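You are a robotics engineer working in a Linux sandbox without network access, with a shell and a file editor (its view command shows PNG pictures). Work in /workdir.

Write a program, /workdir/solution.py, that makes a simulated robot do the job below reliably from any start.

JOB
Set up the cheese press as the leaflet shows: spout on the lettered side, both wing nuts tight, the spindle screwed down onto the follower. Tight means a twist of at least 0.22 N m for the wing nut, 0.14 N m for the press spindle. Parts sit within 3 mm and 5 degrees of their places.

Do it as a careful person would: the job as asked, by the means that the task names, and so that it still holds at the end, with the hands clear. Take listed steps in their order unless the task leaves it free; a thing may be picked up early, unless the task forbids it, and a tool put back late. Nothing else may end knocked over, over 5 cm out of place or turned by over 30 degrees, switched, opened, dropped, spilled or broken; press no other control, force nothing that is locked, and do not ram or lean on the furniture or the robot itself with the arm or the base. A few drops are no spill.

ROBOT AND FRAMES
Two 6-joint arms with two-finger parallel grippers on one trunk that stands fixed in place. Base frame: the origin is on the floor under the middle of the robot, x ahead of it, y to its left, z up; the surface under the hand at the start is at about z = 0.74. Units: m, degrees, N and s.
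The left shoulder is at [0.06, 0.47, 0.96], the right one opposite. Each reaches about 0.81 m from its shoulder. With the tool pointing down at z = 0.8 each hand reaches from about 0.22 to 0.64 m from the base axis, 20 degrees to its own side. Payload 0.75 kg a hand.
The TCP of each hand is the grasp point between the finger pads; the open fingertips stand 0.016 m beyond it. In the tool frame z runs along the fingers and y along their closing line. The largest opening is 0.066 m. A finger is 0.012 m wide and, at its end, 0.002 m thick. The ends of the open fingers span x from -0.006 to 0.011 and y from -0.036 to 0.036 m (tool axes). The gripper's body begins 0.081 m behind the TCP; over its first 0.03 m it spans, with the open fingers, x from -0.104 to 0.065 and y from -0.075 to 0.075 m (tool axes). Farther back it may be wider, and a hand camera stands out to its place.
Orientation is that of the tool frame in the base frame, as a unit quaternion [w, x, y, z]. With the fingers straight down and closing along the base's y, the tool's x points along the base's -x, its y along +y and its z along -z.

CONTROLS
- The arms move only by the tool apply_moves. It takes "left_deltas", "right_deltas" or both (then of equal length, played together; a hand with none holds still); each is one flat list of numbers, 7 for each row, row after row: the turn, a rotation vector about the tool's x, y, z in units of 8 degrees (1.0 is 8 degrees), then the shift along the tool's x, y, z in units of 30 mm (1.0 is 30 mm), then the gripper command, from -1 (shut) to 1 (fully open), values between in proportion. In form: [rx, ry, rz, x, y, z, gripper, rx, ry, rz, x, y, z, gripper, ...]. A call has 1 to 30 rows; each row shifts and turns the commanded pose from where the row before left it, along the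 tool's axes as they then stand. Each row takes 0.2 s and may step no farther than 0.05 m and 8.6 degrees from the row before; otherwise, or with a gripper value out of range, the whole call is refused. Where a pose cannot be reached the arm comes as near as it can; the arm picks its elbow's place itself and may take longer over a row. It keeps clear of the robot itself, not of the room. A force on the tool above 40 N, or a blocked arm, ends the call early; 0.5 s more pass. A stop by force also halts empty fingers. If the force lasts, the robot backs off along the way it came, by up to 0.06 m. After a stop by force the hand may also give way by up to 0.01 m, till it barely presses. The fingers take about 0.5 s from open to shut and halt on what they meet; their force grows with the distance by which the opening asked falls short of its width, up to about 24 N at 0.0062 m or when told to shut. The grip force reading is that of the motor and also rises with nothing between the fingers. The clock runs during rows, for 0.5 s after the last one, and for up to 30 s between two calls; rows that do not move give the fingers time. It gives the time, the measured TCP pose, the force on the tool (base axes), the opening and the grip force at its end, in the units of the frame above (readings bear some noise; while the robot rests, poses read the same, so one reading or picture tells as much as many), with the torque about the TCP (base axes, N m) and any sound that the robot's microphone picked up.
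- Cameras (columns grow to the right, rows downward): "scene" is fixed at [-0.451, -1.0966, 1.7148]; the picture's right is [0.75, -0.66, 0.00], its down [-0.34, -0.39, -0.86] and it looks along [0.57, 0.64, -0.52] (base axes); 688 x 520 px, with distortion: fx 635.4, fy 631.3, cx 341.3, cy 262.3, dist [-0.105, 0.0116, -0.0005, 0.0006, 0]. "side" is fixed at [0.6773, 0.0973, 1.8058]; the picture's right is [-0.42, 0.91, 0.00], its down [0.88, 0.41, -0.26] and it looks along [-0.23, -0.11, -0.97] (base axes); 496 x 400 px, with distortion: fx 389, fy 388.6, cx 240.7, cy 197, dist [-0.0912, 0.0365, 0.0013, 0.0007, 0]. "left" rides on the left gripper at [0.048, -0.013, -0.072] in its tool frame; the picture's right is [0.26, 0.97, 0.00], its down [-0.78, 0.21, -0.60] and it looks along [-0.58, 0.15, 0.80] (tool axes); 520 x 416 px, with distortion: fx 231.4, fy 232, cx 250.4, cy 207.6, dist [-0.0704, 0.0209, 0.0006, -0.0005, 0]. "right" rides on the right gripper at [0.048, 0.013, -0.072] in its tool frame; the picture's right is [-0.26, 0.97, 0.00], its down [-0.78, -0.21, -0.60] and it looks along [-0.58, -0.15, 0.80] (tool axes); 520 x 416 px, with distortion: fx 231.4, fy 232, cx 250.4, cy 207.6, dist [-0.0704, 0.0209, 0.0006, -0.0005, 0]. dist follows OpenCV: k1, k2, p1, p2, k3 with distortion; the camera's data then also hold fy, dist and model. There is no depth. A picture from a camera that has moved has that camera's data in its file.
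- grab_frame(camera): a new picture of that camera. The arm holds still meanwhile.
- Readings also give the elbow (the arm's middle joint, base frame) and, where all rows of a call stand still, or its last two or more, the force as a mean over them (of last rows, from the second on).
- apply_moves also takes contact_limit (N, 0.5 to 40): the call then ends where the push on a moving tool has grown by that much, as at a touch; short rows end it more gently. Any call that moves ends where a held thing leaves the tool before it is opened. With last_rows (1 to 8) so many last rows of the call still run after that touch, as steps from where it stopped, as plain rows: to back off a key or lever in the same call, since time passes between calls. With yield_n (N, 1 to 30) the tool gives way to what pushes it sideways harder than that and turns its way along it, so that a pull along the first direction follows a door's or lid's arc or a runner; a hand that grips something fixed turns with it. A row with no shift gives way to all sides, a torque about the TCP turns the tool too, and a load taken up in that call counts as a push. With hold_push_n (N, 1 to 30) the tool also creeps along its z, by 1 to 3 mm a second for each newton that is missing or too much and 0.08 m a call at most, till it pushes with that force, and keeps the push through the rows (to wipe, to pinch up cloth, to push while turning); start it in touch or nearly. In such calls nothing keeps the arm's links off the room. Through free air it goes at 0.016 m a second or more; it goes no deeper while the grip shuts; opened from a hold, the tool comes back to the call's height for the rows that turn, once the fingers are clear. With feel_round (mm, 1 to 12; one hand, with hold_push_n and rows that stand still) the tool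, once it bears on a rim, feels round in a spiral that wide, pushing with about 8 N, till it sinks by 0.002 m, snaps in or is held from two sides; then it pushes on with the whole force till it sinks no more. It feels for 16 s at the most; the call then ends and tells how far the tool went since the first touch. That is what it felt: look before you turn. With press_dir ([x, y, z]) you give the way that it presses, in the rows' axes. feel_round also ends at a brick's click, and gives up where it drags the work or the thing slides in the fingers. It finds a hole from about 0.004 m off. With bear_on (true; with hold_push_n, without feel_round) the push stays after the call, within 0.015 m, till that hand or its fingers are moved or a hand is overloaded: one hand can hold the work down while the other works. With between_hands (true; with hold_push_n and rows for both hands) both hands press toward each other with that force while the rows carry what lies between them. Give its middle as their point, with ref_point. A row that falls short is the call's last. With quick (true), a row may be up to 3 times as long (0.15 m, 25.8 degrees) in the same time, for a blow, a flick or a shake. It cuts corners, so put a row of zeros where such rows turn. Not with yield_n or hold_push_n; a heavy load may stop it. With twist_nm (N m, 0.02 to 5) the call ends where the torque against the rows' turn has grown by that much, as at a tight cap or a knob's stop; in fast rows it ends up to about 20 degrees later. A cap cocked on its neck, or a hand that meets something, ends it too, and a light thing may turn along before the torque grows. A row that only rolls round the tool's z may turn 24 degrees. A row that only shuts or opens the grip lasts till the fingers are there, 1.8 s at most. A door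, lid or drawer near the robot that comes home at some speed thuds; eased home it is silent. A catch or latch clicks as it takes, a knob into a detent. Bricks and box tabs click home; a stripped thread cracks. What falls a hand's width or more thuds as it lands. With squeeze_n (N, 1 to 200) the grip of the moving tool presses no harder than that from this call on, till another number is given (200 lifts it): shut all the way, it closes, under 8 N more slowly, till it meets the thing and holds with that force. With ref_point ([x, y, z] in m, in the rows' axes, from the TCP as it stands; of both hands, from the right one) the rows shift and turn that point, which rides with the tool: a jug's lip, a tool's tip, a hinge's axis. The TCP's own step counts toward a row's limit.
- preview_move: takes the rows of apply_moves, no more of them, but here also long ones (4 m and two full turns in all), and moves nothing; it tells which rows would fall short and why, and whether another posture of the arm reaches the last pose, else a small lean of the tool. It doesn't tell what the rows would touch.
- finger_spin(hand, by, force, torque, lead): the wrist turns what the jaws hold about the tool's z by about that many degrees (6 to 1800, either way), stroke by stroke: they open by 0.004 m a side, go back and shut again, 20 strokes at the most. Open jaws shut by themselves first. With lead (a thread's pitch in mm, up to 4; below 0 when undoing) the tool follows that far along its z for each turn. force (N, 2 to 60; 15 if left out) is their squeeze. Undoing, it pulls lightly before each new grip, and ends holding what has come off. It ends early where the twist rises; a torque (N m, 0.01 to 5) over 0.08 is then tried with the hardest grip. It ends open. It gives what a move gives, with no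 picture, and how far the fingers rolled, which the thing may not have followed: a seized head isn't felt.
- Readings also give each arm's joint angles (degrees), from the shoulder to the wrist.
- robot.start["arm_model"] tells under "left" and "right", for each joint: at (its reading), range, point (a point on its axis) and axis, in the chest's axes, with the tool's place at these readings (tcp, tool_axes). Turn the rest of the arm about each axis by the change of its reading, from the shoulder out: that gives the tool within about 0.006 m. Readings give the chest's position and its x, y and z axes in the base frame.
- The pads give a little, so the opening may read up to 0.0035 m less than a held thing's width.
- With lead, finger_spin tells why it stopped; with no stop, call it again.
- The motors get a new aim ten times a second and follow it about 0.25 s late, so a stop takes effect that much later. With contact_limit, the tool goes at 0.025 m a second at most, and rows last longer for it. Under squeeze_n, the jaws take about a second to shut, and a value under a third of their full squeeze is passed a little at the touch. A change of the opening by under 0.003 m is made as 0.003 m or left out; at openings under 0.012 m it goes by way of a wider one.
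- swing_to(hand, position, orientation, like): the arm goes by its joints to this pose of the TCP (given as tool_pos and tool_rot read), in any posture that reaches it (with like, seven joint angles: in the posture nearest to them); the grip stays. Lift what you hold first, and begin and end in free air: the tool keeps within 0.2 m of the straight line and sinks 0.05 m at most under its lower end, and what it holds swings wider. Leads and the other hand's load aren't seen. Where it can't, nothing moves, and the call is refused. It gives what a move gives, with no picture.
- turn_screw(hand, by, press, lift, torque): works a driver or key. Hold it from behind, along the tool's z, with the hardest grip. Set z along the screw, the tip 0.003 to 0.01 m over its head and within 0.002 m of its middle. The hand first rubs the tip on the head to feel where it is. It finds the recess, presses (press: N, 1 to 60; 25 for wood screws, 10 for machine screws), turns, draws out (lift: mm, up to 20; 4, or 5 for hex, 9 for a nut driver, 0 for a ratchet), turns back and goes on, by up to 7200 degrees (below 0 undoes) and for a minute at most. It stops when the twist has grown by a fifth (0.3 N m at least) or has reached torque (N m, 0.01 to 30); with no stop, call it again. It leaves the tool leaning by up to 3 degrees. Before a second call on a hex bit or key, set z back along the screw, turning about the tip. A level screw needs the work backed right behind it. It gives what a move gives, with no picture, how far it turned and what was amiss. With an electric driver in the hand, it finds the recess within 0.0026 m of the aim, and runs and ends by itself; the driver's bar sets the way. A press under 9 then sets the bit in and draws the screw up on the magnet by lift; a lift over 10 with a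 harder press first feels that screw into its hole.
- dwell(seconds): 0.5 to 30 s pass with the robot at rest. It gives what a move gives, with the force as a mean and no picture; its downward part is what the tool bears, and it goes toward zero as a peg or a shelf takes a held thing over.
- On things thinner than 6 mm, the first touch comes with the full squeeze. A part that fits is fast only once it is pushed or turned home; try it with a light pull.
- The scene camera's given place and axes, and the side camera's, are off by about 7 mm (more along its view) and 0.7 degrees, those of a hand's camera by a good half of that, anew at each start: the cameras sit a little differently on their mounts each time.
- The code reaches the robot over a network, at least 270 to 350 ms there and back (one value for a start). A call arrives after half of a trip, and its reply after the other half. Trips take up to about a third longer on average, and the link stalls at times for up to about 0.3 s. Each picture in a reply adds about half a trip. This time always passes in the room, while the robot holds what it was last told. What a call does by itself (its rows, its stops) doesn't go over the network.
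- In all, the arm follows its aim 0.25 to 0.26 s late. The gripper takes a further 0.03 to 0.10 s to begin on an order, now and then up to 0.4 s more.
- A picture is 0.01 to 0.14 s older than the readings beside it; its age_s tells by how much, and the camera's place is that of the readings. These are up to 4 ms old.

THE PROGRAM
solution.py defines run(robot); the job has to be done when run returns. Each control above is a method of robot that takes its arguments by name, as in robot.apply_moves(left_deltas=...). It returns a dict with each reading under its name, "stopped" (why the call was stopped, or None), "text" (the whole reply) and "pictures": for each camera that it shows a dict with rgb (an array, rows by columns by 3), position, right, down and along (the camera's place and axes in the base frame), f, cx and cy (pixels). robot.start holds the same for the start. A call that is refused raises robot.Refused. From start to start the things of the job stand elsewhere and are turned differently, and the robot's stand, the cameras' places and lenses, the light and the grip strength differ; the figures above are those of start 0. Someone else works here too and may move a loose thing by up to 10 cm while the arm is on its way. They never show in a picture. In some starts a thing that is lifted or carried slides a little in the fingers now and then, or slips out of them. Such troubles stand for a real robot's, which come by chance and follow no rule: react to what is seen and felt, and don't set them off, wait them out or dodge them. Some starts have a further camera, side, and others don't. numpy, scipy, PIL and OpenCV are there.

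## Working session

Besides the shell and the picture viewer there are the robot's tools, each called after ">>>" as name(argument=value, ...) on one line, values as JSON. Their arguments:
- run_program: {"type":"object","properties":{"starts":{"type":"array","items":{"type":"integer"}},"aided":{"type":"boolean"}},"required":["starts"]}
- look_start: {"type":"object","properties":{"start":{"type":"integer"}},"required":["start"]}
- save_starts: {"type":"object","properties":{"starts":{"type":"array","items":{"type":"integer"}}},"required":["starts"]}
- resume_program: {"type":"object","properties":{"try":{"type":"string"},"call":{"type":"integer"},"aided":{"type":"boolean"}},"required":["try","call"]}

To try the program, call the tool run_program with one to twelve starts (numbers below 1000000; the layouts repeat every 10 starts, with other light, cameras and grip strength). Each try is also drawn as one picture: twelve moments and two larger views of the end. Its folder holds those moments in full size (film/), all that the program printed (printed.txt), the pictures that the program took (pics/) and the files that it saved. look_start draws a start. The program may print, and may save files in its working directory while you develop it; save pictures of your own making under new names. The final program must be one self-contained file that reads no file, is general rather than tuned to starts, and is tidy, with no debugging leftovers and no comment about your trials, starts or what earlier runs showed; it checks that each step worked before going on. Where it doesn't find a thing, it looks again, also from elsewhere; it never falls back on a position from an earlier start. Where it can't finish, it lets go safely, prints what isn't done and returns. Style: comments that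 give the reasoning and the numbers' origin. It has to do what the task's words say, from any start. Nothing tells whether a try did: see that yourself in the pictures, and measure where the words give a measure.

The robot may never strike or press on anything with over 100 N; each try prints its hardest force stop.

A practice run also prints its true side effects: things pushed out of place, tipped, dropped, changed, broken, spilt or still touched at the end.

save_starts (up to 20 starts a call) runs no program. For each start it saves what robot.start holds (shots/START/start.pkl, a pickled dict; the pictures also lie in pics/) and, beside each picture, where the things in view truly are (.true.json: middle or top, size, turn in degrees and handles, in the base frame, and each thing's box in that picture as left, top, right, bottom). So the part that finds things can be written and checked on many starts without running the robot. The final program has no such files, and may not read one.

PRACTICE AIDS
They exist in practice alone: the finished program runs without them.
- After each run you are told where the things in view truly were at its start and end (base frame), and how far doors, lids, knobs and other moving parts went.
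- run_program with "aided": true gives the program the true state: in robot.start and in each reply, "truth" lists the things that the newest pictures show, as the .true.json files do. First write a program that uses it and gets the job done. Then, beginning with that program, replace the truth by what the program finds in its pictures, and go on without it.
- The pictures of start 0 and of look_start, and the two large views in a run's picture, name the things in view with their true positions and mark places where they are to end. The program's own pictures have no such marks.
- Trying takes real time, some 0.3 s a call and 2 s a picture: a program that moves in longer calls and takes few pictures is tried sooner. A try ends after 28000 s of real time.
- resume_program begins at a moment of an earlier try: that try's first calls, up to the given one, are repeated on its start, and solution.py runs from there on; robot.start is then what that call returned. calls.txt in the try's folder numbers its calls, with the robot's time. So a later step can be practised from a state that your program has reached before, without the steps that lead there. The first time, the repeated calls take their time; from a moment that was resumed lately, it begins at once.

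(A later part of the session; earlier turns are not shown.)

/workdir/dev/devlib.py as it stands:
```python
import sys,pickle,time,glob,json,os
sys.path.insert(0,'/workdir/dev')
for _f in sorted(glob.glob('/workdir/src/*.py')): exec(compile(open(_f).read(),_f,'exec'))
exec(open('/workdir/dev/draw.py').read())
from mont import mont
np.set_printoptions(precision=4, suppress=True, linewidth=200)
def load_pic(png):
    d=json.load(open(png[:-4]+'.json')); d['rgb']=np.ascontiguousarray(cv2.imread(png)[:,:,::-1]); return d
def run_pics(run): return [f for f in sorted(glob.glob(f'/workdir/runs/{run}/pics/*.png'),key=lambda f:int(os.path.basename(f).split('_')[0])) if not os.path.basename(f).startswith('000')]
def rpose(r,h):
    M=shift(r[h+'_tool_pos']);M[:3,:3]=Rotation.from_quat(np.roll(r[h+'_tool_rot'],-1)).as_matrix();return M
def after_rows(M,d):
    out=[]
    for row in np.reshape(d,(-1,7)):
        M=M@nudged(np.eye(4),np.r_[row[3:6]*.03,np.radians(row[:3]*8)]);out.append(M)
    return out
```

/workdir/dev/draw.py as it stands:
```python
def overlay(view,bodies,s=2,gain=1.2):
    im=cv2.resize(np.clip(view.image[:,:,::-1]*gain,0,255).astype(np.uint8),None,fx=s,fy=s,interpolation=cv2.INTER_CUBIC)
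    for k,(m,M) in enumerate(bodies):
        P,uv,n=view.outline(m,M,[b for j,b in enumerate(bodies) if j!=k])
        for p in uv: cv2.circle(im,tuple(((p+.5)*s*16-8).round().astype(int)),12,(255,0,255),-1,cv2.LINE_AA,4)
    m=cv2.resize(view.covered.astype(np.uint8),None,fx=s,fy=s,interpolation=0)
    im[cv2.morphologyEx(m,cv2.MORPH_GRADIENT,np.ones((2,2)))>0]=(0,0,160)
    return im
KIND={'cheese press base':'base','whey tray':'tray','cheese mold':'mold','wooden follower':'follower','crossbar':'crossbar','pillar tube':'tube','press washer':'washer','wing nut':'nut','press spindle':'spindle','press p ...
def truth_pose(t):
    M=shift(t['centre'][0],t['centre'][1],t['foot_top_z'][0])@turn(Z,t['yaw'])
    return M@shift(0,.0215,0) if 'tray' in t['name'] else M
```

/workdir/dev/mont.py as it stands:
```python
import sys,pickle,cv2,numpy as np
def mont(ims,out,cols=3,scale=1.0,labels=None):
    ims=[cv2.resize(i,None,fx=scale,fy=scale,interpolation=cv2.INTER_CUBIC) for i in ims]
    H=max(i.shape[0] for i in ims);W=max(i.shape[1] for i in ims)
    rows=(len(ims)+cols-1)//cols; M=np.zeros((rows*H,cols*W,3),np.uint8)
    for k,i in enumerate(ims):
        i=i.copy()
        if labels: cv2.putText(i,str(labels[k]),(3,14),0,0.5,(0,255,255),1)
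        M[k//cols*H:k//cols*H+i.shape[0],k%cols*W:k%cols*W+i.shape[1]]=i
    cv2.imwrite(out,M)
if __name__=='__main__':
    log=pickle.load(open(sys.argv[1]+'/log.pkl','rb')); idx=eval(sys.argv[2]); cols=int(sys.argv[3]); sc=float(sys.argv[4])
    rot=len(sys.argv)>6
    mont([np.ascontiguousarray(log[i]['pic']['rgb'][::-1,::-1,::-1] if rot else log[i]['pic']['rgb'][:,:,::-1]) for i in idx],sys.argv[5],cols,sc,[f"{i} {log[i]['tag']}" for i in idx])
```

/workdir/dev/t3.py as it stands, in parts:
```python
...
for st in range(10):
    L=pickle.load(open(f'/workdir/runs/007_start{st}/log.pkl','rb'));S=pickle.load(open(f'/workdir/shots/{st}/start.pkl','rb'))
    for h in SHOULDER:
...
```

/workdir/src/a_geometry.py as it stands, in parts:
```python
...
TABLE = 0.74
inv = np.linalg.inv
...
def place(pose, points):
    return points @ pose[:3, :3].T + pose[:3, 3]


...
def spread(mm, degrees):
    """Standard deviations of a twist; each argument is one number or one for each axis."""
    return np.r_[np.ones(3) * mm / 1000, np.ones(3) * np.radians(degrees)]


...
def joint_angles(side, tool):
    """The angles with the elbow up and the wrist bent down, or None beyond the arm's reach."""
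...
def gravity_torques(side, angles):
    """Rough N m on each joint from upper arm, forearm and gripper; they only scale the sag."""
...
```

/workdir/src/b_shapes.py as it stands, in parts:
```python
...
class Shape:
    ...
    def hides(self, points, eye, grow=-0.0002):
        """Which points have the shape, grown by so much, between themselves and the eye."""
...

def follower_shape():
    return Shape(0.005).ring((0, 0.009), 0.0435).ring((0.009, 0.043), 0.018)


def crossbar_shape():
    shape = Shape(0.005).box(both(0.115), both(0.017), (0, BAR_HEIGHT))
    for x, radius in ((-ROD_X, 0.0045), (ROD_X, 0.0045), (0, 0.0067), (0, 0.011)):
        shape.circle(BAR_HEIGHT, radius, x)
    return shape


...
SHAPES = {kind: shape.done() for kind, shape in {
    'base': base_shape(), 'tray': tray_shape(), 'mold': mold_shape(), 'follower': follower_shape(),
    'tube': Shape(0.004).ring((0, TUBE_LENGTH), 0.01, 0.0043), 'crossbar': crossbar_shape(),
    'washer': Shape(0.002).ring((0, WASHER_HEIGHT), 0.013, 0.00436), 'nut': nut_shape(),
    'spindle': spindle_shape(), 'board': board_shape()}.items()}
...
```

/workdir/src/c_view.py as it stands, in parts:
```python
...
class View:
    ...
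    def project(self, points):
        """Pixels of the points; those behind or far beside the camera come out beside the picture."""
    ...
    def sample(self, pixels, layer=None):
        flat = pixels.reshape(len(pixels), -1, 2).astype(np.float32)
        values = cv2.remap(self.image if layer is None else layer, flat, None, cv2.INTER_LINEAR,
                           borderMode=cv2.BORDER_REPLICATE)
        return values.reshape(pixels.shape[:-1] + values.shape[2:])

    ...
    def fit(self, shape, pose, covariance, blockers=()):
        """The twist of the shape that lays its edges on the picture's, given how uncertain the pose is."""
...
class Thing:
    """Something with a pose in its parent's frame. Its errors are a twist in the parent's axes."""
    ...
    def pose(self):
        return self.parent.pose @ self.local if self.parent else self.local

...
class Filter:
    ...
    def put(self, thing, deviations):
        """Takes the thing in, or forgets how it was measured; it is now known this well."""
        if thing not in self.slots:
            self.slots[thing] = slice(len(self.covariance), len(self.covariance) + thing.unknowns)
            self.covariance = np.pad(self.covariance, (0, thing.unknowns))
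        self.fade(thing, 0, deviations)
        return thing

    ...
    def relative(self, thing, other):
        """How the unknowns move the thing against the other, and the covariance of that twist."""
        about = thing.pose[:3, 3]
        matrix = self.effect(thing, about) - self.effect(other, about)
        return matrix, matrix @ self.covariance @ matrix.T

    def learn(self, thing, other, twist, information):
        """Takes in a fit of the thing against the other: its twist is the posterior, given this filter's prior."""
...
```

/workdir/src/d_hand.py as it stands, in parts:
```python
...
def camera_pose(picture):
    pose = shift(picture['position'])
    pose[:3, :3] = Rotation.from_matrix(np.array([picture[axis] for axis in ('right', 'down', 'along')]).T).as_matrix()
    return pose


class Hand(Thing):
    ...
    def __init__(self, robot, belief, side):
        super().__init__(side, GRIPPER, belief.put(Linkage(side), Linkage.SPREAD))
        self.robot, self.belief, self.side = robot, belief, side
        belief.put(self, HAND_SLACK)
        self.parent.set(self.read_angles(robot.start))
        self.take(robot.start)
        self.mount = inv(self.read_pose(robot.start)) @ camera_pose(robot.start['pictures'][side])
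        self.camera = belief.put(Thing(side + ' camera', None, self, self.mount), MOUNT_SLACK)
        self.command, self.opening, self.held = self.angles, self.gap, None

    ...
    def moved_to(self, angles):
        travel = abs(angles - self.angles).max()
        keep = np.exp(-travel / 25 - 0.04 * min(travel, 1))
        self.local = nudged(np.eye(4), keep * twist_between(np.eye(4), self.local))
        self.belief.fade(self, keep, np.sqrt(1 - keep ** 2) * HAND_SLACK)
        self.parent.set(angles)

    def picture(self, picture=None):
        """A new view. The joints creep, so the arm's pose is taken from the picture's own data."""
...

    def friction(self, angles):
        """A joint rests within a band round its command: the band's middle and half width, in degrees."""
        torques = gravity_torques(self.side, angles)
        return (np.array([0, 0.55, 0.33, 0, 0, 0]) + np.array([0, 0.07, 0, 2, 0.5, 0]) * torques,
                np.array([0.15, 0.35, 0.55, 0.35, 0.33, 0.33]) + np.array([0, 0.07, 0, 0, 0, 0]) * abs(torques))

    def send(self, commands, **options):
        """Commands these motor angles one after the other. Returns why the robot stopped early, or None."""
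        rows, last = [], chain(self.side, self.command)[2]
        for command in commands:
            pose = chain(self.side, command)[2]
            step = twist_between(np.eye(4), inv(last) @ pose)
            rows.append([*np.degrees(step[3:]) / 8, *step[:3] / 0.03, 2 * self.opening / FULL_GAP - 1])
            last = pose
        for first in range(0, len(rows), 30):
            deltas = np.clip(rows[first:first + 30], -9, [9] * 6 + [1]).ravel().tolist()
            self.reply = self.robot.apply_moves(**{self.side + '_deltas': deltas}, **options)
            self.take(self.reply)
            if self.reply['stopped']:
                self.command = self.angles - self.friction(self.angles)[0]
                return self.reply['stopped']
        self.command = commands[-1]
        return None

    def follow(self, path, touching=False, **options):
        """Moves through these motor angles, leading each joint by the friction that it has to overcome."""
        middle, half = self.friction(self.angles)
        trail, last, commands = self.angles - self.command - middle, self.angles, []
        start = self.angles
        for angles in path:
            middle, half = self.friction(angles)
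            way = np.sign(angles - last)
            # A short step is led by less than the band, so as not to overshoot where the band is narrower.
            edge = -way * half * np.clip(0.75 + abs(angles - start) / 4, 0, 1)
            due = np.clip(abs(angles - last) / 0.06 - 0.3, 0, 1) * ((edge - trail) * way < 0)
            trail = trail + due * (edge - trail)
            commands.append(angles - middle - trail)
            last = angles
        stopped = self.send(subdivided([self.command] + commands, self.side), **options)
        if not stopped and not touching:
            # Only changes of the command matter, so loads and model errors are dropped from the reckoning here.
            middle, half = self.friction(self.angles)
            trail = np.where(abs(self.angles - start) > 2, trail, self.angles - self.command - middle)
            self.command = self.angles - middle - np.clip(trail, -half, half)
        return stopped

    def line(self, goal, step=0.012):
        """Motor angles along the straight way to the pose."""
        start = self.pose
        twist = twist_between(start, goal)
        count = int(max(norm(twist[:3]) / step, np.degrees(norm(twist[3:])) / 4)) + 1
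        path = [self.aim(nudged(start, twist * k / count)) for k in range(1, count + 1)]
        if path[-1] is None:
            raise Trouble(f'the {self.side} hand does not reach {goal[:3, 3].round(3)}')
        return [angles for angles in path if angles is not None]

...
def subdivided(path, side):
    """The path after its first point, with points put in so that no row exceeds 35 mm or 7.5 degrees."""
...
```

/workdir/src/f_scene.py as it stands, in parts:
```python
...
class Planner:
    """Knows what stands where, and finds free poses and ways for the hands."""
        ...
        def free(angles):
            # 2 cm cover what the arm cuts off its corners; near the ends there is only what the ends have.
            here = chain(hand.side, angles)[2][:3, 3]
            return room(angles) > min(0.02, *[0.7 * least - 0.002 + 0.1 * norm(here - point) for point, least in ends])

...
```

```bash
cd /workdir/src; python3 - <<'E'
s=open('d_hand.py').read()
a=s.index("    def friction(");b=s.index("    def send(")
s=s[:a]+'''    def friction(self, angles):
        """A joint rests within a band round its command: the band's middle and half width, in degrees."""
        torques = gravity_torques(self.side, angles)
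        return (np.array([0, 0.45, 0.45, 0, 0, 0]) + np.array([0, 0.07, 0, 2, 0.5, 0]) * torques,
                np.array([0.12, 0.35, 0.42, 0.27, 0.27, 0.22]) + np.array([0, 0.055, 0, 0, 0, 0]) * abs(torques))

'''+s[b:]
a=s.index("    def follow(");b=s.index("    def line(")
s=s[:a]+'''    def follow(self, path, touching=False, **options):
        """Moves through these motor angles, leading each joint by the friction that it has to overcome.

        In free air the command ends in the middle of the friction band, where the joints do not creep."""
        middle, half = self.friction(self.angles)
        start = last = self.angles
        trail, commands = start - self.command - middle, []
        for angles in path:
            middle, half = self.friction(angles)
            way = np.sign(angles - last)
            due = np.clip(abs(angles - last) / 0.06 - 0.3, 0, 1) * (-way * trail < half)
            trail = trail + due * (-way * half - trail)
            commands.append(angles - middle - trail)
            last = angles
        commands += [commands[-1]] * 2 + [last - middle] * (not touching)
        stopped = self.send(subdivided([self.command] + commands, self.side), **options)
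        if not stopped and not touching:
            # Only changes of the command matter, so loads and model errors are dropped from the reckoning here.
            trail = np.where(abs(self.angles - start) > 2, 0, self.angles - self.command - middle)
            self.command = self.angles - middle - np.clip(trail, -half, half)
        return stopped

'''+s[b:]
s=s.replace("self.command, self.opening, self.held = self.angles, self.gap, None","self.command, self.opening, self.held = self.angles - self.friction(self.angles)[0], self.gap, None")
open('d_hand.py','w').write(s)
E
cd ../dev
cat >> devlib.py <<'E'
class FakeRobot: pass
def run_truth(run):
    L=pickle.load(open(f'/workdir/runs/{run}/log.pkl','rb'));T={}
    for n,k,r in L:
        for t in r.get('truth') or []: T.setdefault((t['name'],tuple(np.round(t['centre'],2))),t)
    return list(T.values())
E
cat > t4.py <<'E'
from devlib import *
# calibrate on truth-seeded things, then gather colours
CORE={'base':[(x,y,.029) for x in np.linspace(-.1,.1,6) for y in(-.065,-.02,.02,.065)],'tray':[(x,y,.002) for x in(-.03,0,.03) for y in(-.03,0,.03)],
'mold':[(.047*np.cos(a),.047*np.sin(a),z) for a in np.arange(12)*.523 for z in(.02,.04,.07)],'follower':[(.03*np.cos(a),.03*np.sin(a),.008) for a in np.arange(12)*.523]+[(0,0,.04)],
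'crossbar':[(x,y,.019) for x in(-.075,-.05,-.025,.025,.05,.075) for y in(-.008,.008)],'washer':[(.009*np.cos(a),.009*np.sin(a),.004) for a in np.arange(8)*.785],'board':[(x,y,.01) for x in np.linspace(-.095,.095,6) for y in(-.075,-.025,.025,.075)],'tube':[(0,0,z) for z in(.02,.05,.08,.1)],
'nut':[(0,0,0)],'spindle':[(0,0,0)]}
C={k:[] for k in CORE};ALL={}
for st in range(10):
    run=f'007_start{st}';r=FakeRobot();r.start=pickle.load(open(f'/workdir/shots/{st}/start.pkl','rb'));P=Planner(r)
    TT=run_truth(run);th=[]
    for t in TT:
        k=KIND[t['name']]
        if k in SHAPES and k not in('nut','spindle'): th.append(P.belief.put(Thing(k,SHAPES[k],None,truth_pose(t)),spread([1,1,.3],[.1,.1,.7])))
    th.sort(key=lambda t:-t.shape.radius);V=[]
    for f in run_pics(run):
        h=P.left if 'left' in f else P.right;pic=load_pic(f);h.moved_to(joint_angles(h.side,camera_pose(pic)@inv(h.mount)));V.append(h.picture(pic))
    for ps in range(2):
      Q={}
      for v in V:
        v.hand.moved_to(v.angles)
        for t in th:
            bl=[(o.shape,o.pose) for o in th if o is not t];f=v.fit(t.shape,t.pose,P.belief.relative(t,v.camera)[1],bl)
            if f.points>40: Q.setdefault(t.name,[]).append(round(f.quality,2))
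            if f.quality>.6 and f.points>(150 if ps==0 else 30): P.belief.learn(t,v.camera,f.twist,f.information)
        if ps==0: continue
        grid=np.array([(x,y,TABLE) for x in np.arange(.22,.8,.02) for y in np.arange(-.6,.6,.02)]);uv=v.project(grid);c=v.sample(uv[v.free(uv)][None])[0];c=c[(c[:,1]>c[:,0]*1.1)&(c[:,1]>c[:,2])];tab=np.median(np.log(c+8),0)
        C.setdefault('table',[]).append(np.log(c+8)-tab);C.setdefault('raw',[]).append(tab[None])
        for t in th:
            W=place(t.pose,np.array(CORE[t.name]));uv=v.project(W);ok=v.free(uv)
            for o in th:
                if o is not t: ok&=~o.shape.hides(place(inv(o.pose),W),place(inv(o.pose),v.eye),.002)
            if ok.any(): C[t.name].append(np.log(v.sample(uv[ok][None])[0]+8)-tab)
        for t in TT:
            k=KIND[t['name']]
            if k=='nut':
                W=np.array([t['centre']]);uv=v.project(W)
                if v.free(uv).all() and not any(o.shape.hides(place(inv(o.pose),W),place(inv(o.pose),v.eye),.002).any() for o in th): C[k].append(np.log(v.sample(uv[None])[0]+8)-tab)
        ALL.setdefault(st,[]).append((v.camera.pose.copy(),))
    print(st,{k:(min(q),np.median(q).round(2)) for k,q in Q.items()}.__repr__().replace('np.float64',''))
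for k,c in C.items():
    if c:
        c=np.vstack(c);f=np.c_[c[:,0]-c[:,1],c[:,2]-c[:,1],c[:,1]];print(k,len(c),np.percentile(f,[3,20,50,80,97],axis=0).T.round(2).tolist())
pickle.dump(ALL,open('/tmp/cams.pkl','wb'))
E
time python3 t4.py
```

```text
0 {'board': ((0.63), (0.82)), 'crossbar': ((0.92), (0.96)), 'tube': ((0.74), (0.95)), 'washer': ((0.44), (0.86)), 'base': ((0.88), (0.94)), 'tray': ((0.64), (0.76)), 'mold': ((0.55), (0.88)), 'follower': ((0.87), (0.9))}
1 {'board': ((0.75), (0.91)), 'crossbar': ((0.75), (0.97)), 'tube': ((0.66), (0.96)), 'washer': ((0.46), (0.87)), 'base': ((0.91), (0.93)), 'tray': ((0.58), (0.74)), 'follower': ((0.91), (0.96)), 'mold': ((0.84), (0.89))}
2 {'board': ((0.63), (0.88)), 'crossbar': ((0.95), (1.0)), 'tube': ((0.57), (0.94)), 'base': ((0.88), (0.94)), 'tray': ((0.65), (0.8)), 'washer': ((0.79), (0.86)), 'mold': ((0.84), (0.92)), 'follower': ((0.77), (0.91))}
3 {'board': ((0.56), (0.84)), 'crossbar': ((0.96), (1.0)), 'tube': ((0.67), (0.96)), 'washer': ((0.8), (0.92)), 'base': ((0.88), (0.93)), 'tray': ((0.55), (0.8)), 'follower': ((0.88), (0.97)), 'mold': ((0.86), (0.88))}
4 {'board': ((0.68), (0.88)), 'crossbar': ((0.88), (0.94)), 'tube': ((0.57), (0.95)), 'washer': ((0.46), (0.88)), 'base': ((0.81), (0.92)), 'tray': ((0.53), (0.62)), 'mold': ((0.81), (0.92)), 'follower': ((0.87), (0.92))}
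5 {'board': ((0.58), (0.91)), 'crossbar': ((0.8), (0.97)), 'tube': ((0.69), (0.88)), 'washer': ((0.83), (0.86)), 'base': ((0.78), (0.9)), 'tray': ((0.62), (0.66)), 'follower': ((0.81), (0.93)), 'mold': ((0.78), (0.84))}
6 {'base': ((0.86), (0.93)), 'board': ((0.69), (0.94)), 'crossbar': ((0.83), (0.92)), 'tube': ((0.58), (0.98)), 'washer': ((0.82), (0.86)), 'tray': ((0.6), (0.73)), 'mold': ((0.81), (0.9)), 'follower': ((0.88), (0.94))}
7 {'board': ((0.72), (0.89)), 'crossbar': ((0.87), (0.96)), 'base': ((0.87), (0.93)), 'tray': ((0.66), (0.74)), 'tube': ((0.62), (0.9)), 'washer': ((0.84), (0.92)), 'mold': ((0.45), (0.86)), 'follower': ((0.76), (0.9))}
8 {'board': ((0.76), (0.86)), 'crossbar': ((0.94), (1.0)), 'tube': ((0.65), (0.94)), 'washer': ((0.82), (0.92)), 'base': ((0.88), (0.93)), 'tray': ((0.62), (0.75)), 'mold': ((0.77), (0.9)), 'follower': ((0.84), (0.92))}
9 {'board': ((0.77), (0.9)), 'crossbar': ((0.82), (0.96)), 'tube': ((0.53), (0.95)), 'washer': ((0.51), (0.87)), 'base': ((0.84), (0.92)), 'tray': ((0.7), (0.81)), 'mold': ((0.8), (0.99)), 'follower': ((0.83), (0.95))}
base 1887 [[0.3, 0.34, 0.35, 0.37, 0.39], [-0.17, -0.13, -0.1, -0.07, -0.03], [-0.1, 0.16, 0.33, 0.39, 0.46]]
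tray 552 [[0.16, 0.17, 0.19, 0.22, 0.25], [0.1, 0.13, 0.16, 0.19, 0.22], [-0.02, 0.13, 0.28, 0.38, 0.64]]
mold 1552 [[0.11, 0.17, 0.23, 0.27, 0.32], [-0.13, -0.03, 0.08, 0.13, 0.16], [-0.39, 0.03, 0.27, 0.44, 0.53]]
follower 1030 [[0.48, 0.54, 0.57, 0.61, 0.67], [-0.38, -0.26, -0.19, -0.13, -0.03], [-0.62, -0.43, -0.29, -0.18, -0.08]]
crossbar 431 [[0.51, 0.56, 0.6, 0.63, 0.66], [-0.37, -0.31, -0.25, -0.2, -0.16], [-0.36, -0.24, -0.13, -0.03, 0.12]]
washer 809 [[-0.34, -0.3, -0.21, -0.12, 0.18], [0.24, 0.56, 0.6, 0.64, 0.68], [-0.54, -0.42, -0.31, -0.13, 0.09]]
board 1298 [[0.28, 0.33, 0.37, 0.4, 0.43], [-0.2, -0.14, -0.09, -0.04, 0.03], [-0.71, -0.43, -0.23, -0.05, 0.14]]
tube 559 [[0.16, 0.21, 0.29, 0.37, 0.42], [-0.18, -0.12, -0.05, 0.01, 0.06], [-0.94, -0.71, -0.47, -0.31, -0.11]]
nut 95 [[0.25, 0.34, 0.39, 0.44, 0.48], [-1.09, -0.94, -0.78, -0.44, -0.12], [-1.06, -0.54, -0.22, 0.13, 0.59]]
table 65983 [[-0.06, -0.02, 0.0, 0.03, 0.09], [-0.05, -0.02, 0.0, 0.02, 0.06], [-0.51, -0.13, 0.0, 0.11, 0.26]]
raw 140 [[-0.28, -0.25, -0.23, -0.21, -0.16], [-0.24, -0.22, -0.19, -0.17, -0.13], [4.53, 4.7, 4.82, 4.92, 5.03]]
real	0m51.702s
user	0m50.721s
sys	0m1.018s
```

```bash
cd /workdir; ls; wc -l src/* dev/*
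```

```text
__pycache__
dev
pics
runs
shots
solution.py
src
start0
v
   125 src/a_geometry.py
   219 src/b_shapes.py
   236 src/c_view.py
   166 src/d_hand.py
    78 src/f_scene.py
     3 dev/build.sh
  2863 dev/cal.pkl
    22 dev/devlib.py
    12 dev/draw.py
    16 dev/e1.py
    19 dev/e2.py
    21 dev/m1.py
    22 dev/m2.py
    36 dev/m3.py
    39 dev/m4.py
    62 dev/m5.py
    38 dev/m6.py
    14 dev/mont.py
    16 dev/t1.py
    19 dev/t2.py
    22 dev/t3.py
    43 dev/t4.py
    18 dev/tail.py
    39 dev/x1.py
    28 dev/x2.py
    17 dev/x3.py
    25 dev/x4.py
    64 dev/x_lib.py
   151 dev/x_vis.py
    12 dev/zoom.py
  4445 total
```

```bash
cd /workdir; cat src/a_geometry.py src/b_shapes.py
```

```text
"""Sets up the cheese press with two soft arms and their hand cameras."""
import functools
import itertools
from collections import namedtuple

import cv2
import numpy as np
from scipy.spatial import ConvexHull
from scipy.spatial.transform import Rotation

# ---------------------------------------------------------------- geometry
# Poses are 4x4 matrices. A twist is a small shift (m) and turn (rad) in one 6-vector.

X, Y, Z = np.eye(3)
TABLE = 0.74
inv = np.linalg.inv
norm = np.linalg.norm


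class Trouble(Exception):
    """A step did not work; the text says what was seen."""


def shift(*offset):
    pose = np.eye(4)
    pose[:3, 3] = np.ravel(offset)
    return pose


def turn(axis, degrees):
    pose = np.eye(4)
    pose[:3, :3] = cv2.Rodrigues(np.radians(degrees) * np.asarray(axis, float))[0]
    return pose


def place(pose, points):
    return points @ pose[:3, :3].T + pose[:3, 3]


def nudged(pose, twist):
    """The pose shifted, and turned about its own origin, in the axes that it is given in."""
    result = turn(twist[3:], np.degrees(1)) @ pose
    result[:3, 3] = pose[:3, 3] + twist[:3]
    return result


def twist_between(start, end):
    return np.r_[end[:3, 3] - start[:3, 3], Rotation.from_matrix(end[:3, :3] @ start[:3, :3].T).as_rotvec()]


def cross_matrix(v):
    return np.array([[0, -v[2], v[1]], [v[2], 0, -v[0]], [-v[1], v[0], 0]])


def spread(mm, degrees):
    """Standard deviations of a twist; each argument is one number or one for each axis."""
    return np.r_[np.ones(3) * mm / 1000, np.ones(3) * np.radians(degrees)]


def heading(vector):
    return np.degrees(np.arctan2(vector[1], vector[0]))


def angle_between(a, b):
    return np.degrees(np.arctan2(norm(np.cross(a, b)), a @ b))


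def wrapped(degrees, period=360):
    return (degrees + period / 2) % period - period / 2


def pointing(azimuth, lean, roll=0):
    """A tool that points down, leans by so much towards the azimuth and is then rolled about its fingers."""
    return turn(Z, azimuth) @ turn(Y, 180 - lean) @ turn(Z, roll)


# -------------------------------------------------------------- kinematics
# Link lengths and joint ranges are those of robot.start["arm_model"]. The six angles are waist, shoulder,
# elbow, forearm roll, wrist pitch and wrist roll. The left arm reads its three roll joints with the other sign.

SHOULDER = {'left': np.array([0.06, 0.47, 0.96]), 'right': np.array([0.06, -0.47, 0.96])}
JOINT_SIGN = {'left': np.array([-1, 1, 1, -1, 1, -1]), 'right': np.ones(6)}
JOINT_AXES = (Z, Y, Y, Z, Y, Z)
LINKS = np.array([[0, 0, 0], [0.06, 0, 0.3], [0, 0, 0.3], [0, 0, 0], [0, 0, 0], [0, 0, 0.1997]])
# Some degrees inside the ranges. Elbow and wrist pitch also stay off their stretched, singular positions.
JOINT_LOW = np.array([-120, -90, 30, -165, 12, -168])
JOINT_HIGH = np.array([120, 66, 165, 165, 120, 168])


def chain(side, angles):
    """The joints' axes, a point on each, and the tool's pose."""
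    pose, axes, points = shift(SHOULDER[side]), [], []
    for axis, angle, link in zip(JOINT_AXES, angles, LINKS):
        axes.append(pose[:3, :3] @ axis)
        points.append(pose[:3, 3])
        pose = pose @ turn(axis, angle) @ shift(link)
    return np.array(axes), np.array(points), pose


def joint_angles(side, tool):
    """The angles with the elbow up and the wrist bent down, or None beyond the arm's reach."""
    upper, fore = norm(LINKS[1]), norm(LINKS[2])
    wrist = place(tool, -LINKS[5]) - SHOULDER[side]
    cosine = (wrist @ wrist - upper ** 2 - fore ** 2) / (2 * upper * fore)
    if abs(cosine) > 1:
        return None
    bend, crook = np.arccos(cosine), np.arctan2(LINKS[1, 0], LINKS[1, 2])
    lean = np.arctan2(norm(wrist[:2]), wrist[2]) - np.arctan2(fore * np.sin(bend), upper + fore * cosine)
    rest = (turn(Z, heading(wrist)) @ turn(Y, np.degrees(lean + bend))).T @ tool
    return np.r_[heading(wrist), np.degrees([lean - crook, bend + crook]), heading(rest[:2, 2]),
                 angle_between(rest[:3, 2], Z), heading([-rest[2, 0], rest[2, 1]])]


def gravity_torques(side, angles):
    """Rough N m on each joint from upper arm, forearm and gripper; they only scale the sag."""
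    axes, points, tool = chain(side, angles)
    masses = ((0.8, 0.3 * points[1] + 0.7 * points[2], 1), (0.75, 0.4 * points[2] + 0.6 * points[3], 2),
              (0.9, place(tool, np.array([-0.01, 0, -0.115])), 5))
    torques = np.zeros(6)
    for mass, centre, last in masses:
        lever = centre - points[:last + 1]
        torques[:last + 1] += 9.81 * mass * (lever[:, 0] * axes[:last + 1, 1] - lever[:, 1] * axes[:last + 1, 0])
    return torques


# ------------------------------------------------------------------ shapes

class Shape:
    """A rigid thing made of convex blocks and upright rings, with points along the edges that pictures show."""

    def __init__(self, step):
        self.step = step
        self.edge_points = self.edge_ways = self.skin = np.zeros((0, 3))
        self.blocks, self.rings = [], []

    def _edges(self, points, ways, seen):
        self.skin = np.vstack([self.skin, points])
        if seen:
            self.edge_points = np.vstack([self.edge_points, points])
            self.edge_ways = np.vstack([self.edge_ways, ways])

    def line(self, start, end, seen=True):
        way = np.subtract(end, start)
        count = max(2, round(norm(way) / self.step))
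        self._edges(start + np.outer((np.arange(count) + 0.5) / count, way), np.tile(way / norm(way), (count, 1)), seen)
        return self

    def circle(self, z, radius, x=0, y=0, seen=True):
        angles = np.linspace(0, 2 * np.pi, max(12, int(2 * np.pi * radius / self.step)), endpoint=False)
        out = np.c_[np.cos(angles), np.sin(angles), 0 * angles]
        self._edges([x, y, z] + radius * out, np.cross(Z, out), seen)
        return self

    def block(self, *layers, seen=True):
        """The convex body through these polygons, which have equally many corners."""
        layers = np.array(layers, float)
        for start, end in itertools.chain(zip(layers.reshape(-1, 3), np.roll(layers, 1, 1).reshape(-1, 3)),
                                          zip(layers[:-1].reshape(-1, 3), layers[1:].reshape(-1, 3))):
            self.line(start, end, seen)
        self.skin = np.vstack([self.skin, *layers])
        self.blocks.append(np.unique(ConvexHull(layers.reshape(-1, 3)).equations.round(7), axis=0))
        return self

    def box(self, xs, ys, zs, seen=True):
        corners = (xs[0], ys[0]), (xs[1], ys[0]), (xs[1], ys[1]), (xs[0], ys[1])
        return self.block(*[[(x, y, z) for x, y in corners] for z in zs], seen=seen)

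    def ring(self, zs, radius, bore=0, x=0, y=0, rims=(True, True), seen=True):
        for z, rim in zip(zs, rims):
            for r in filter(None, (radius, bore)):
                self.circle(z, r, x, y, seen and rim)
        for out in (X, Y, -X, -Y):
            self.line([x, y, zs[0]] + radius * out, [x, y, zs[1]] + radius * out, seen=False)
        self.rings.append((x, y, *zs, radius, bore, seen))
        return self

    def outline(self, eye):
        """Edge points and their directions, with the rings' outlines as they are seen from the eye."""
        points, ways = [self.edge_points], [self.edge_ways]
        for x, y, low, high, radius, _, seen in self.rings:
            if seen:
                count = max(2, round((high - low) / self.step))
                towards = np.arctan2(eye[1] - y, eye[0] - x)
                half = np.arccos(min(1, radius / (np.hypot(eye[0] - x, eye[1] - y) + 1e-9)))
                for angle in (towards - half, towards + half):
                    foot = [x + radius * np.cos(angle), y + radius * np.sin(angle), low]
                    points.append(foot + np.outer((np.arange(count) + 0.5) / count, (high - low) * Z))
                    ways.append(np.tile(Z, (count, 1)))
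        return np.vstack(points), np.vstack(ways)

    def hides(self, points, eye, grow=-0.0002):
        """Which points have the shape, grown by so much, between themselves and the eye."""
        way = eye - points + 1e-9
        hidden = np.zeros(len(points), bool)
        for planes in self.blocks:
            rate = way @ planes[:, :3].T
            cut = (grow - planes[:, 3] - points @ planes[:, :3].T) / rate
            hidden |= np.where(rate > 0, cut, 1).min(1, initial=1) > np.where(rate < 0, cut, 0).max(1, initial=0)
        flat = (way[:, :2] ** 2).sum(1)
        for x, y, low, high, radius, bore, _ in self.rings:
            ends = (np.array([[low - grow], [high + grow]]) - points[:, 2]) / way[:, 2]
            out = points[:, :2] - [x, y]
            nearest = -(out * way[:, :2]).sum(1) / flat
            miss = (out ** 2).sum(1) / flat - nearest ** 2
            outer, inner = (np.sqrt(np.maximum(r ** 2 / flat - miss, 0)) for r in (radius + grow, max(bore - grow, 0)))
            enter = np.maximum(np.maximum(ends.min(0), 0), nearest - outer)
            leave = np.minimum(np.minimum(ends.max(0), 1), nearest + outer)
            hidden |= (leave > enter) & ((not bore) | (enter < nearest - inner) | (leave > nearest + inner))
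        return hidden

    def distance(self, points):
        """How far the nearest of the points is outside (below 0: inside); a little too low at corners."""
        least = [(points @ planes[:, :3].T + planes[:, 3]).max(1).min() for planes in self.blocks]
        for x, y, low, high, radius, bore, _ in self.rings:
            out = np.hypot(points[:, 0] - x, points[:, 1] - y)
            across = np.maximum(out - radius, bore - out) if bore else out - radius
            least.append(np.maximum(across, np.maximum(low - points[:, 2], points[:, 2] - high)).min())
        return min(least)

    def done(self):
        self.middle = (self.skin.min(0) + self.skin.max(0)) / 2
        self.radius = norm(self.skin - self.middle, axis=1).max()
        return self


def clearance(shape, pose, other, other_pose, enough=0.03):
    apart = norm(place(pose, shape.middle) - place(other_pose, other.middle)) - shape.radius - other.radius
    if apart > enough:
        return apart
    relative = inv(other_pose) @ pose
    return min(other.distance(place(relative, shape.skin)), shape.distance(place(inv(relative), other.skin)))


# The parts' sizes, measured in close pictures. Each has its origin in the middle of its underside, z up.
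ROD_X, ROD_TOP, ROD_RADIUS = 0.095, 0.2055, 0.004
BASE_HALF, BASE_TOP = (0.12, 0.08), 0.03
TUBE_LENGTH, BAR_HEIGHT, WASHER_HEIGHT, SPINDLE_LENGTH = 0.124, 0.02, 0.004, 0.074
BOARD_TOP = 0.01
SIGNS = (-1, 1)


def both(half):
    return -half, half


def base_shape():
    """The lettering, and so the spout, is on the side of -y."""
    shape = Shape(0.007).box(both(BASE_HALF[0]), both(BASE_HALF[1]), (0, BASE_TOP))
    for sign in SIGNS:
        shape.ring((BASE_TOP, ROD_TOP), ROD_RADIUS, x=sign * ROD_X)
        for other in SIGNS:
            shape.ring((BASE_TOP, 0.04), 0.0035, x=sign * 0.0478, y=other * 0.0478, rims=(True, False))
    return shape


def tray_shape():
    shape = Shape(0.006).ring((0.002, 0.0195), 0.062, 0.059, rims=(False, True)).circle(0, 0.062)
    shape.ring((0, 0.002), 0.062, seen=False)
    for sign in SIGNS:
        shape.box((sign * 0.0117, sign * 0.014), (-0.105, -0.06), (0, 0.0195))
    return shape.box(both(0.014), (-0.105, -0.06), (0, 0.002), seen=False)


def mold_shape():
    return Shape(0.006).ring((0.058, 0.085), 0.048, 0.0448, rims=(False, True)).ring((0, 0.058), 0.048, rims=(True, False))


def follower_shape():
    return Shape(0.005).ring((0, 0.009), 0.0435).ring((0.009, 0.043), 0.018)


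def crossbar_shape():
    shape = Shape(0.005).box(both(0.115), both(0.017), (0, BAR_HEIGHT))
    for x, radius in ((-ROD_X, 0.0045), (ROD_X, 0.0045), (0, 0.0067), (0, 0.011)):
        shape.circle(BAR_HEIGHT, radius, x)
    return shape


def nut_shape():
    """The wings lie along x."""
    shape = Shape(0.0025).ring((0, 0.0146), 0.0081, 0.004)
    wing = (0.008, 0.0037), (0.0209, 0.0101), (0.0226, 0.0209), (0.0148, 0.0228), (0.008, 0.014)
    for sign in SIGNS:
        shape.block(*[[(sign * x, y, z) for x, z in wing] for y in both(0.0014)])
    return shape


def spindle_shape(knob=((0.054, 0.014), (0.059, 0.0207), (0.071, 0.0207), (0.074, 0.0177)), stem=(.025, .0048, .0058)):
    """A plain pilot, the thread, and an eight-sided knob with flats that face x and y."""
    shape = Shape(0.003).ring((0, 0.005), 0.003, seen=False).ring((0.005, stem[0]), stem[1], rims=(False, False))
    shape.line((-.0015, 0, 0), (.0015, 0, 0)).line((0, -.0015, 0), (0, .0015, 0))
    shape.ring((stem[0], knob[0][0]), stem[2], rims=(False, False))
    corners = np.array([place(turn(Z, 22.5 + 45 * k), X) for k in range(8)]) / np.cos(np.radians(22.5))
    return shape.block(*[corners * half + z * Z for z, half in knob])


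def board_shape():
    """The parts board with the spindle's holder and the two stands that the washers lie on."""
    shape = Shape(0.007).box(both(0.11), both(0.09), (0, BOARD_TOP))
    shape.box((0.052, 0.088), (0.032, 0.068), (BOARD_TOP, 0.045)).circle(0.045, 0.007, 0.07, 0.05)
    for x in (-0.08, -0.01):
        shape.box((x - 0.005, x + 0.005), (-0.07, -0.044), (BOARD_TOP, 0.02), seen=False)
    return shape


SHAPES = {kind: shape.done() for kind, shape in {
    'base': base_shape(), 'tray': tray_shape(), 'mold': mold_shape(), 'follower': follower_shape(),
    'tube': Shape(0.004).ring((0, TUBE_LENGTH), 0.01, 0.0043), 'crossbar': crossbar_shape(),
    'washer': Shape(0.002).ring((0, WASHER_HEIGHT), 0.013, 0.00436), 'nut': nut_shape(),
    'spindle': spindle_shape(), 'board': board_shape()}.items()}

# A finger in the tool frame as (z, x from, x to, thickness), from the hand pictures and the robot's description.
FINGER = (0.0162, -0.0013, 0.0087, 0.002), (-0.02, -0.0145, 0.0155, 0.0172), (-0.07, -0.032, 0.027, 0.04)
# The finger's edges that the hand camera sees against the room; y counts outwards from the pad.
FINGER_EDGES = (((0.0087, -0.0001, 0.0165), (-0.0013, -0.0004, 0.0158)),
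                ((-0.0013, -0.0004, 0.0158), (-0.0233, 0.0057, -0.045)),
                ((0.0087, -0.0001, 0.0165), (0.0155, 0.0172, -0.02)))


@functools.lru_cache(100)
def fingers_shape(gap):
    shape = Shape(0.006)
    for sign in SIGNS:
        shape.block(*[[(x, sign * (gap / 2 + y), z) for x, y in ((back, 0), (front, 0), (front, thick), (back, thick))]
                      for z, back, front, thick in FINGER], seen=False)
    return shape.done()


def finger_edges(gap):
    shape = Shape(0.003)
    for sign, ends in itertools.product(SIGNS, FINGER_EDGES):
        shape.line(*[np.array([x, sign * (gap / 2 + y), z]) for x, y, z in ends])
    return shape.done()


# The gripper behind the fingers: rail, motor, the bracket on one side and the camera on the other.
GRIPPER = (Shape(0.012).box(both(0.035), both(0.075), (-0.14, -0.07)).box(both(0.04), both(0.04), (-0.23, -0.14))
           .box((-0.11, -0.03), both(0.035), (-0.16, -0.1)).box((0.03, 0.07), both(0.035), (-0.11, -0.058)).done())

# What belongs to the robot's place: its platform, the arms' feet, and the wall behind the table.
ROOM = (Shape(1).box((-0.4, 0.185), both(0.6), (0.5, 0.81)).box((0.92, 1.2), both(1), (0.5, 2))
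        .ring((0.8, 1.02), 0.09, 0, *SHOULDER['left'][:2]).ring((0.8, 1.02), 0.09, 0, *SHOULDER['right'][:2]).done())
```

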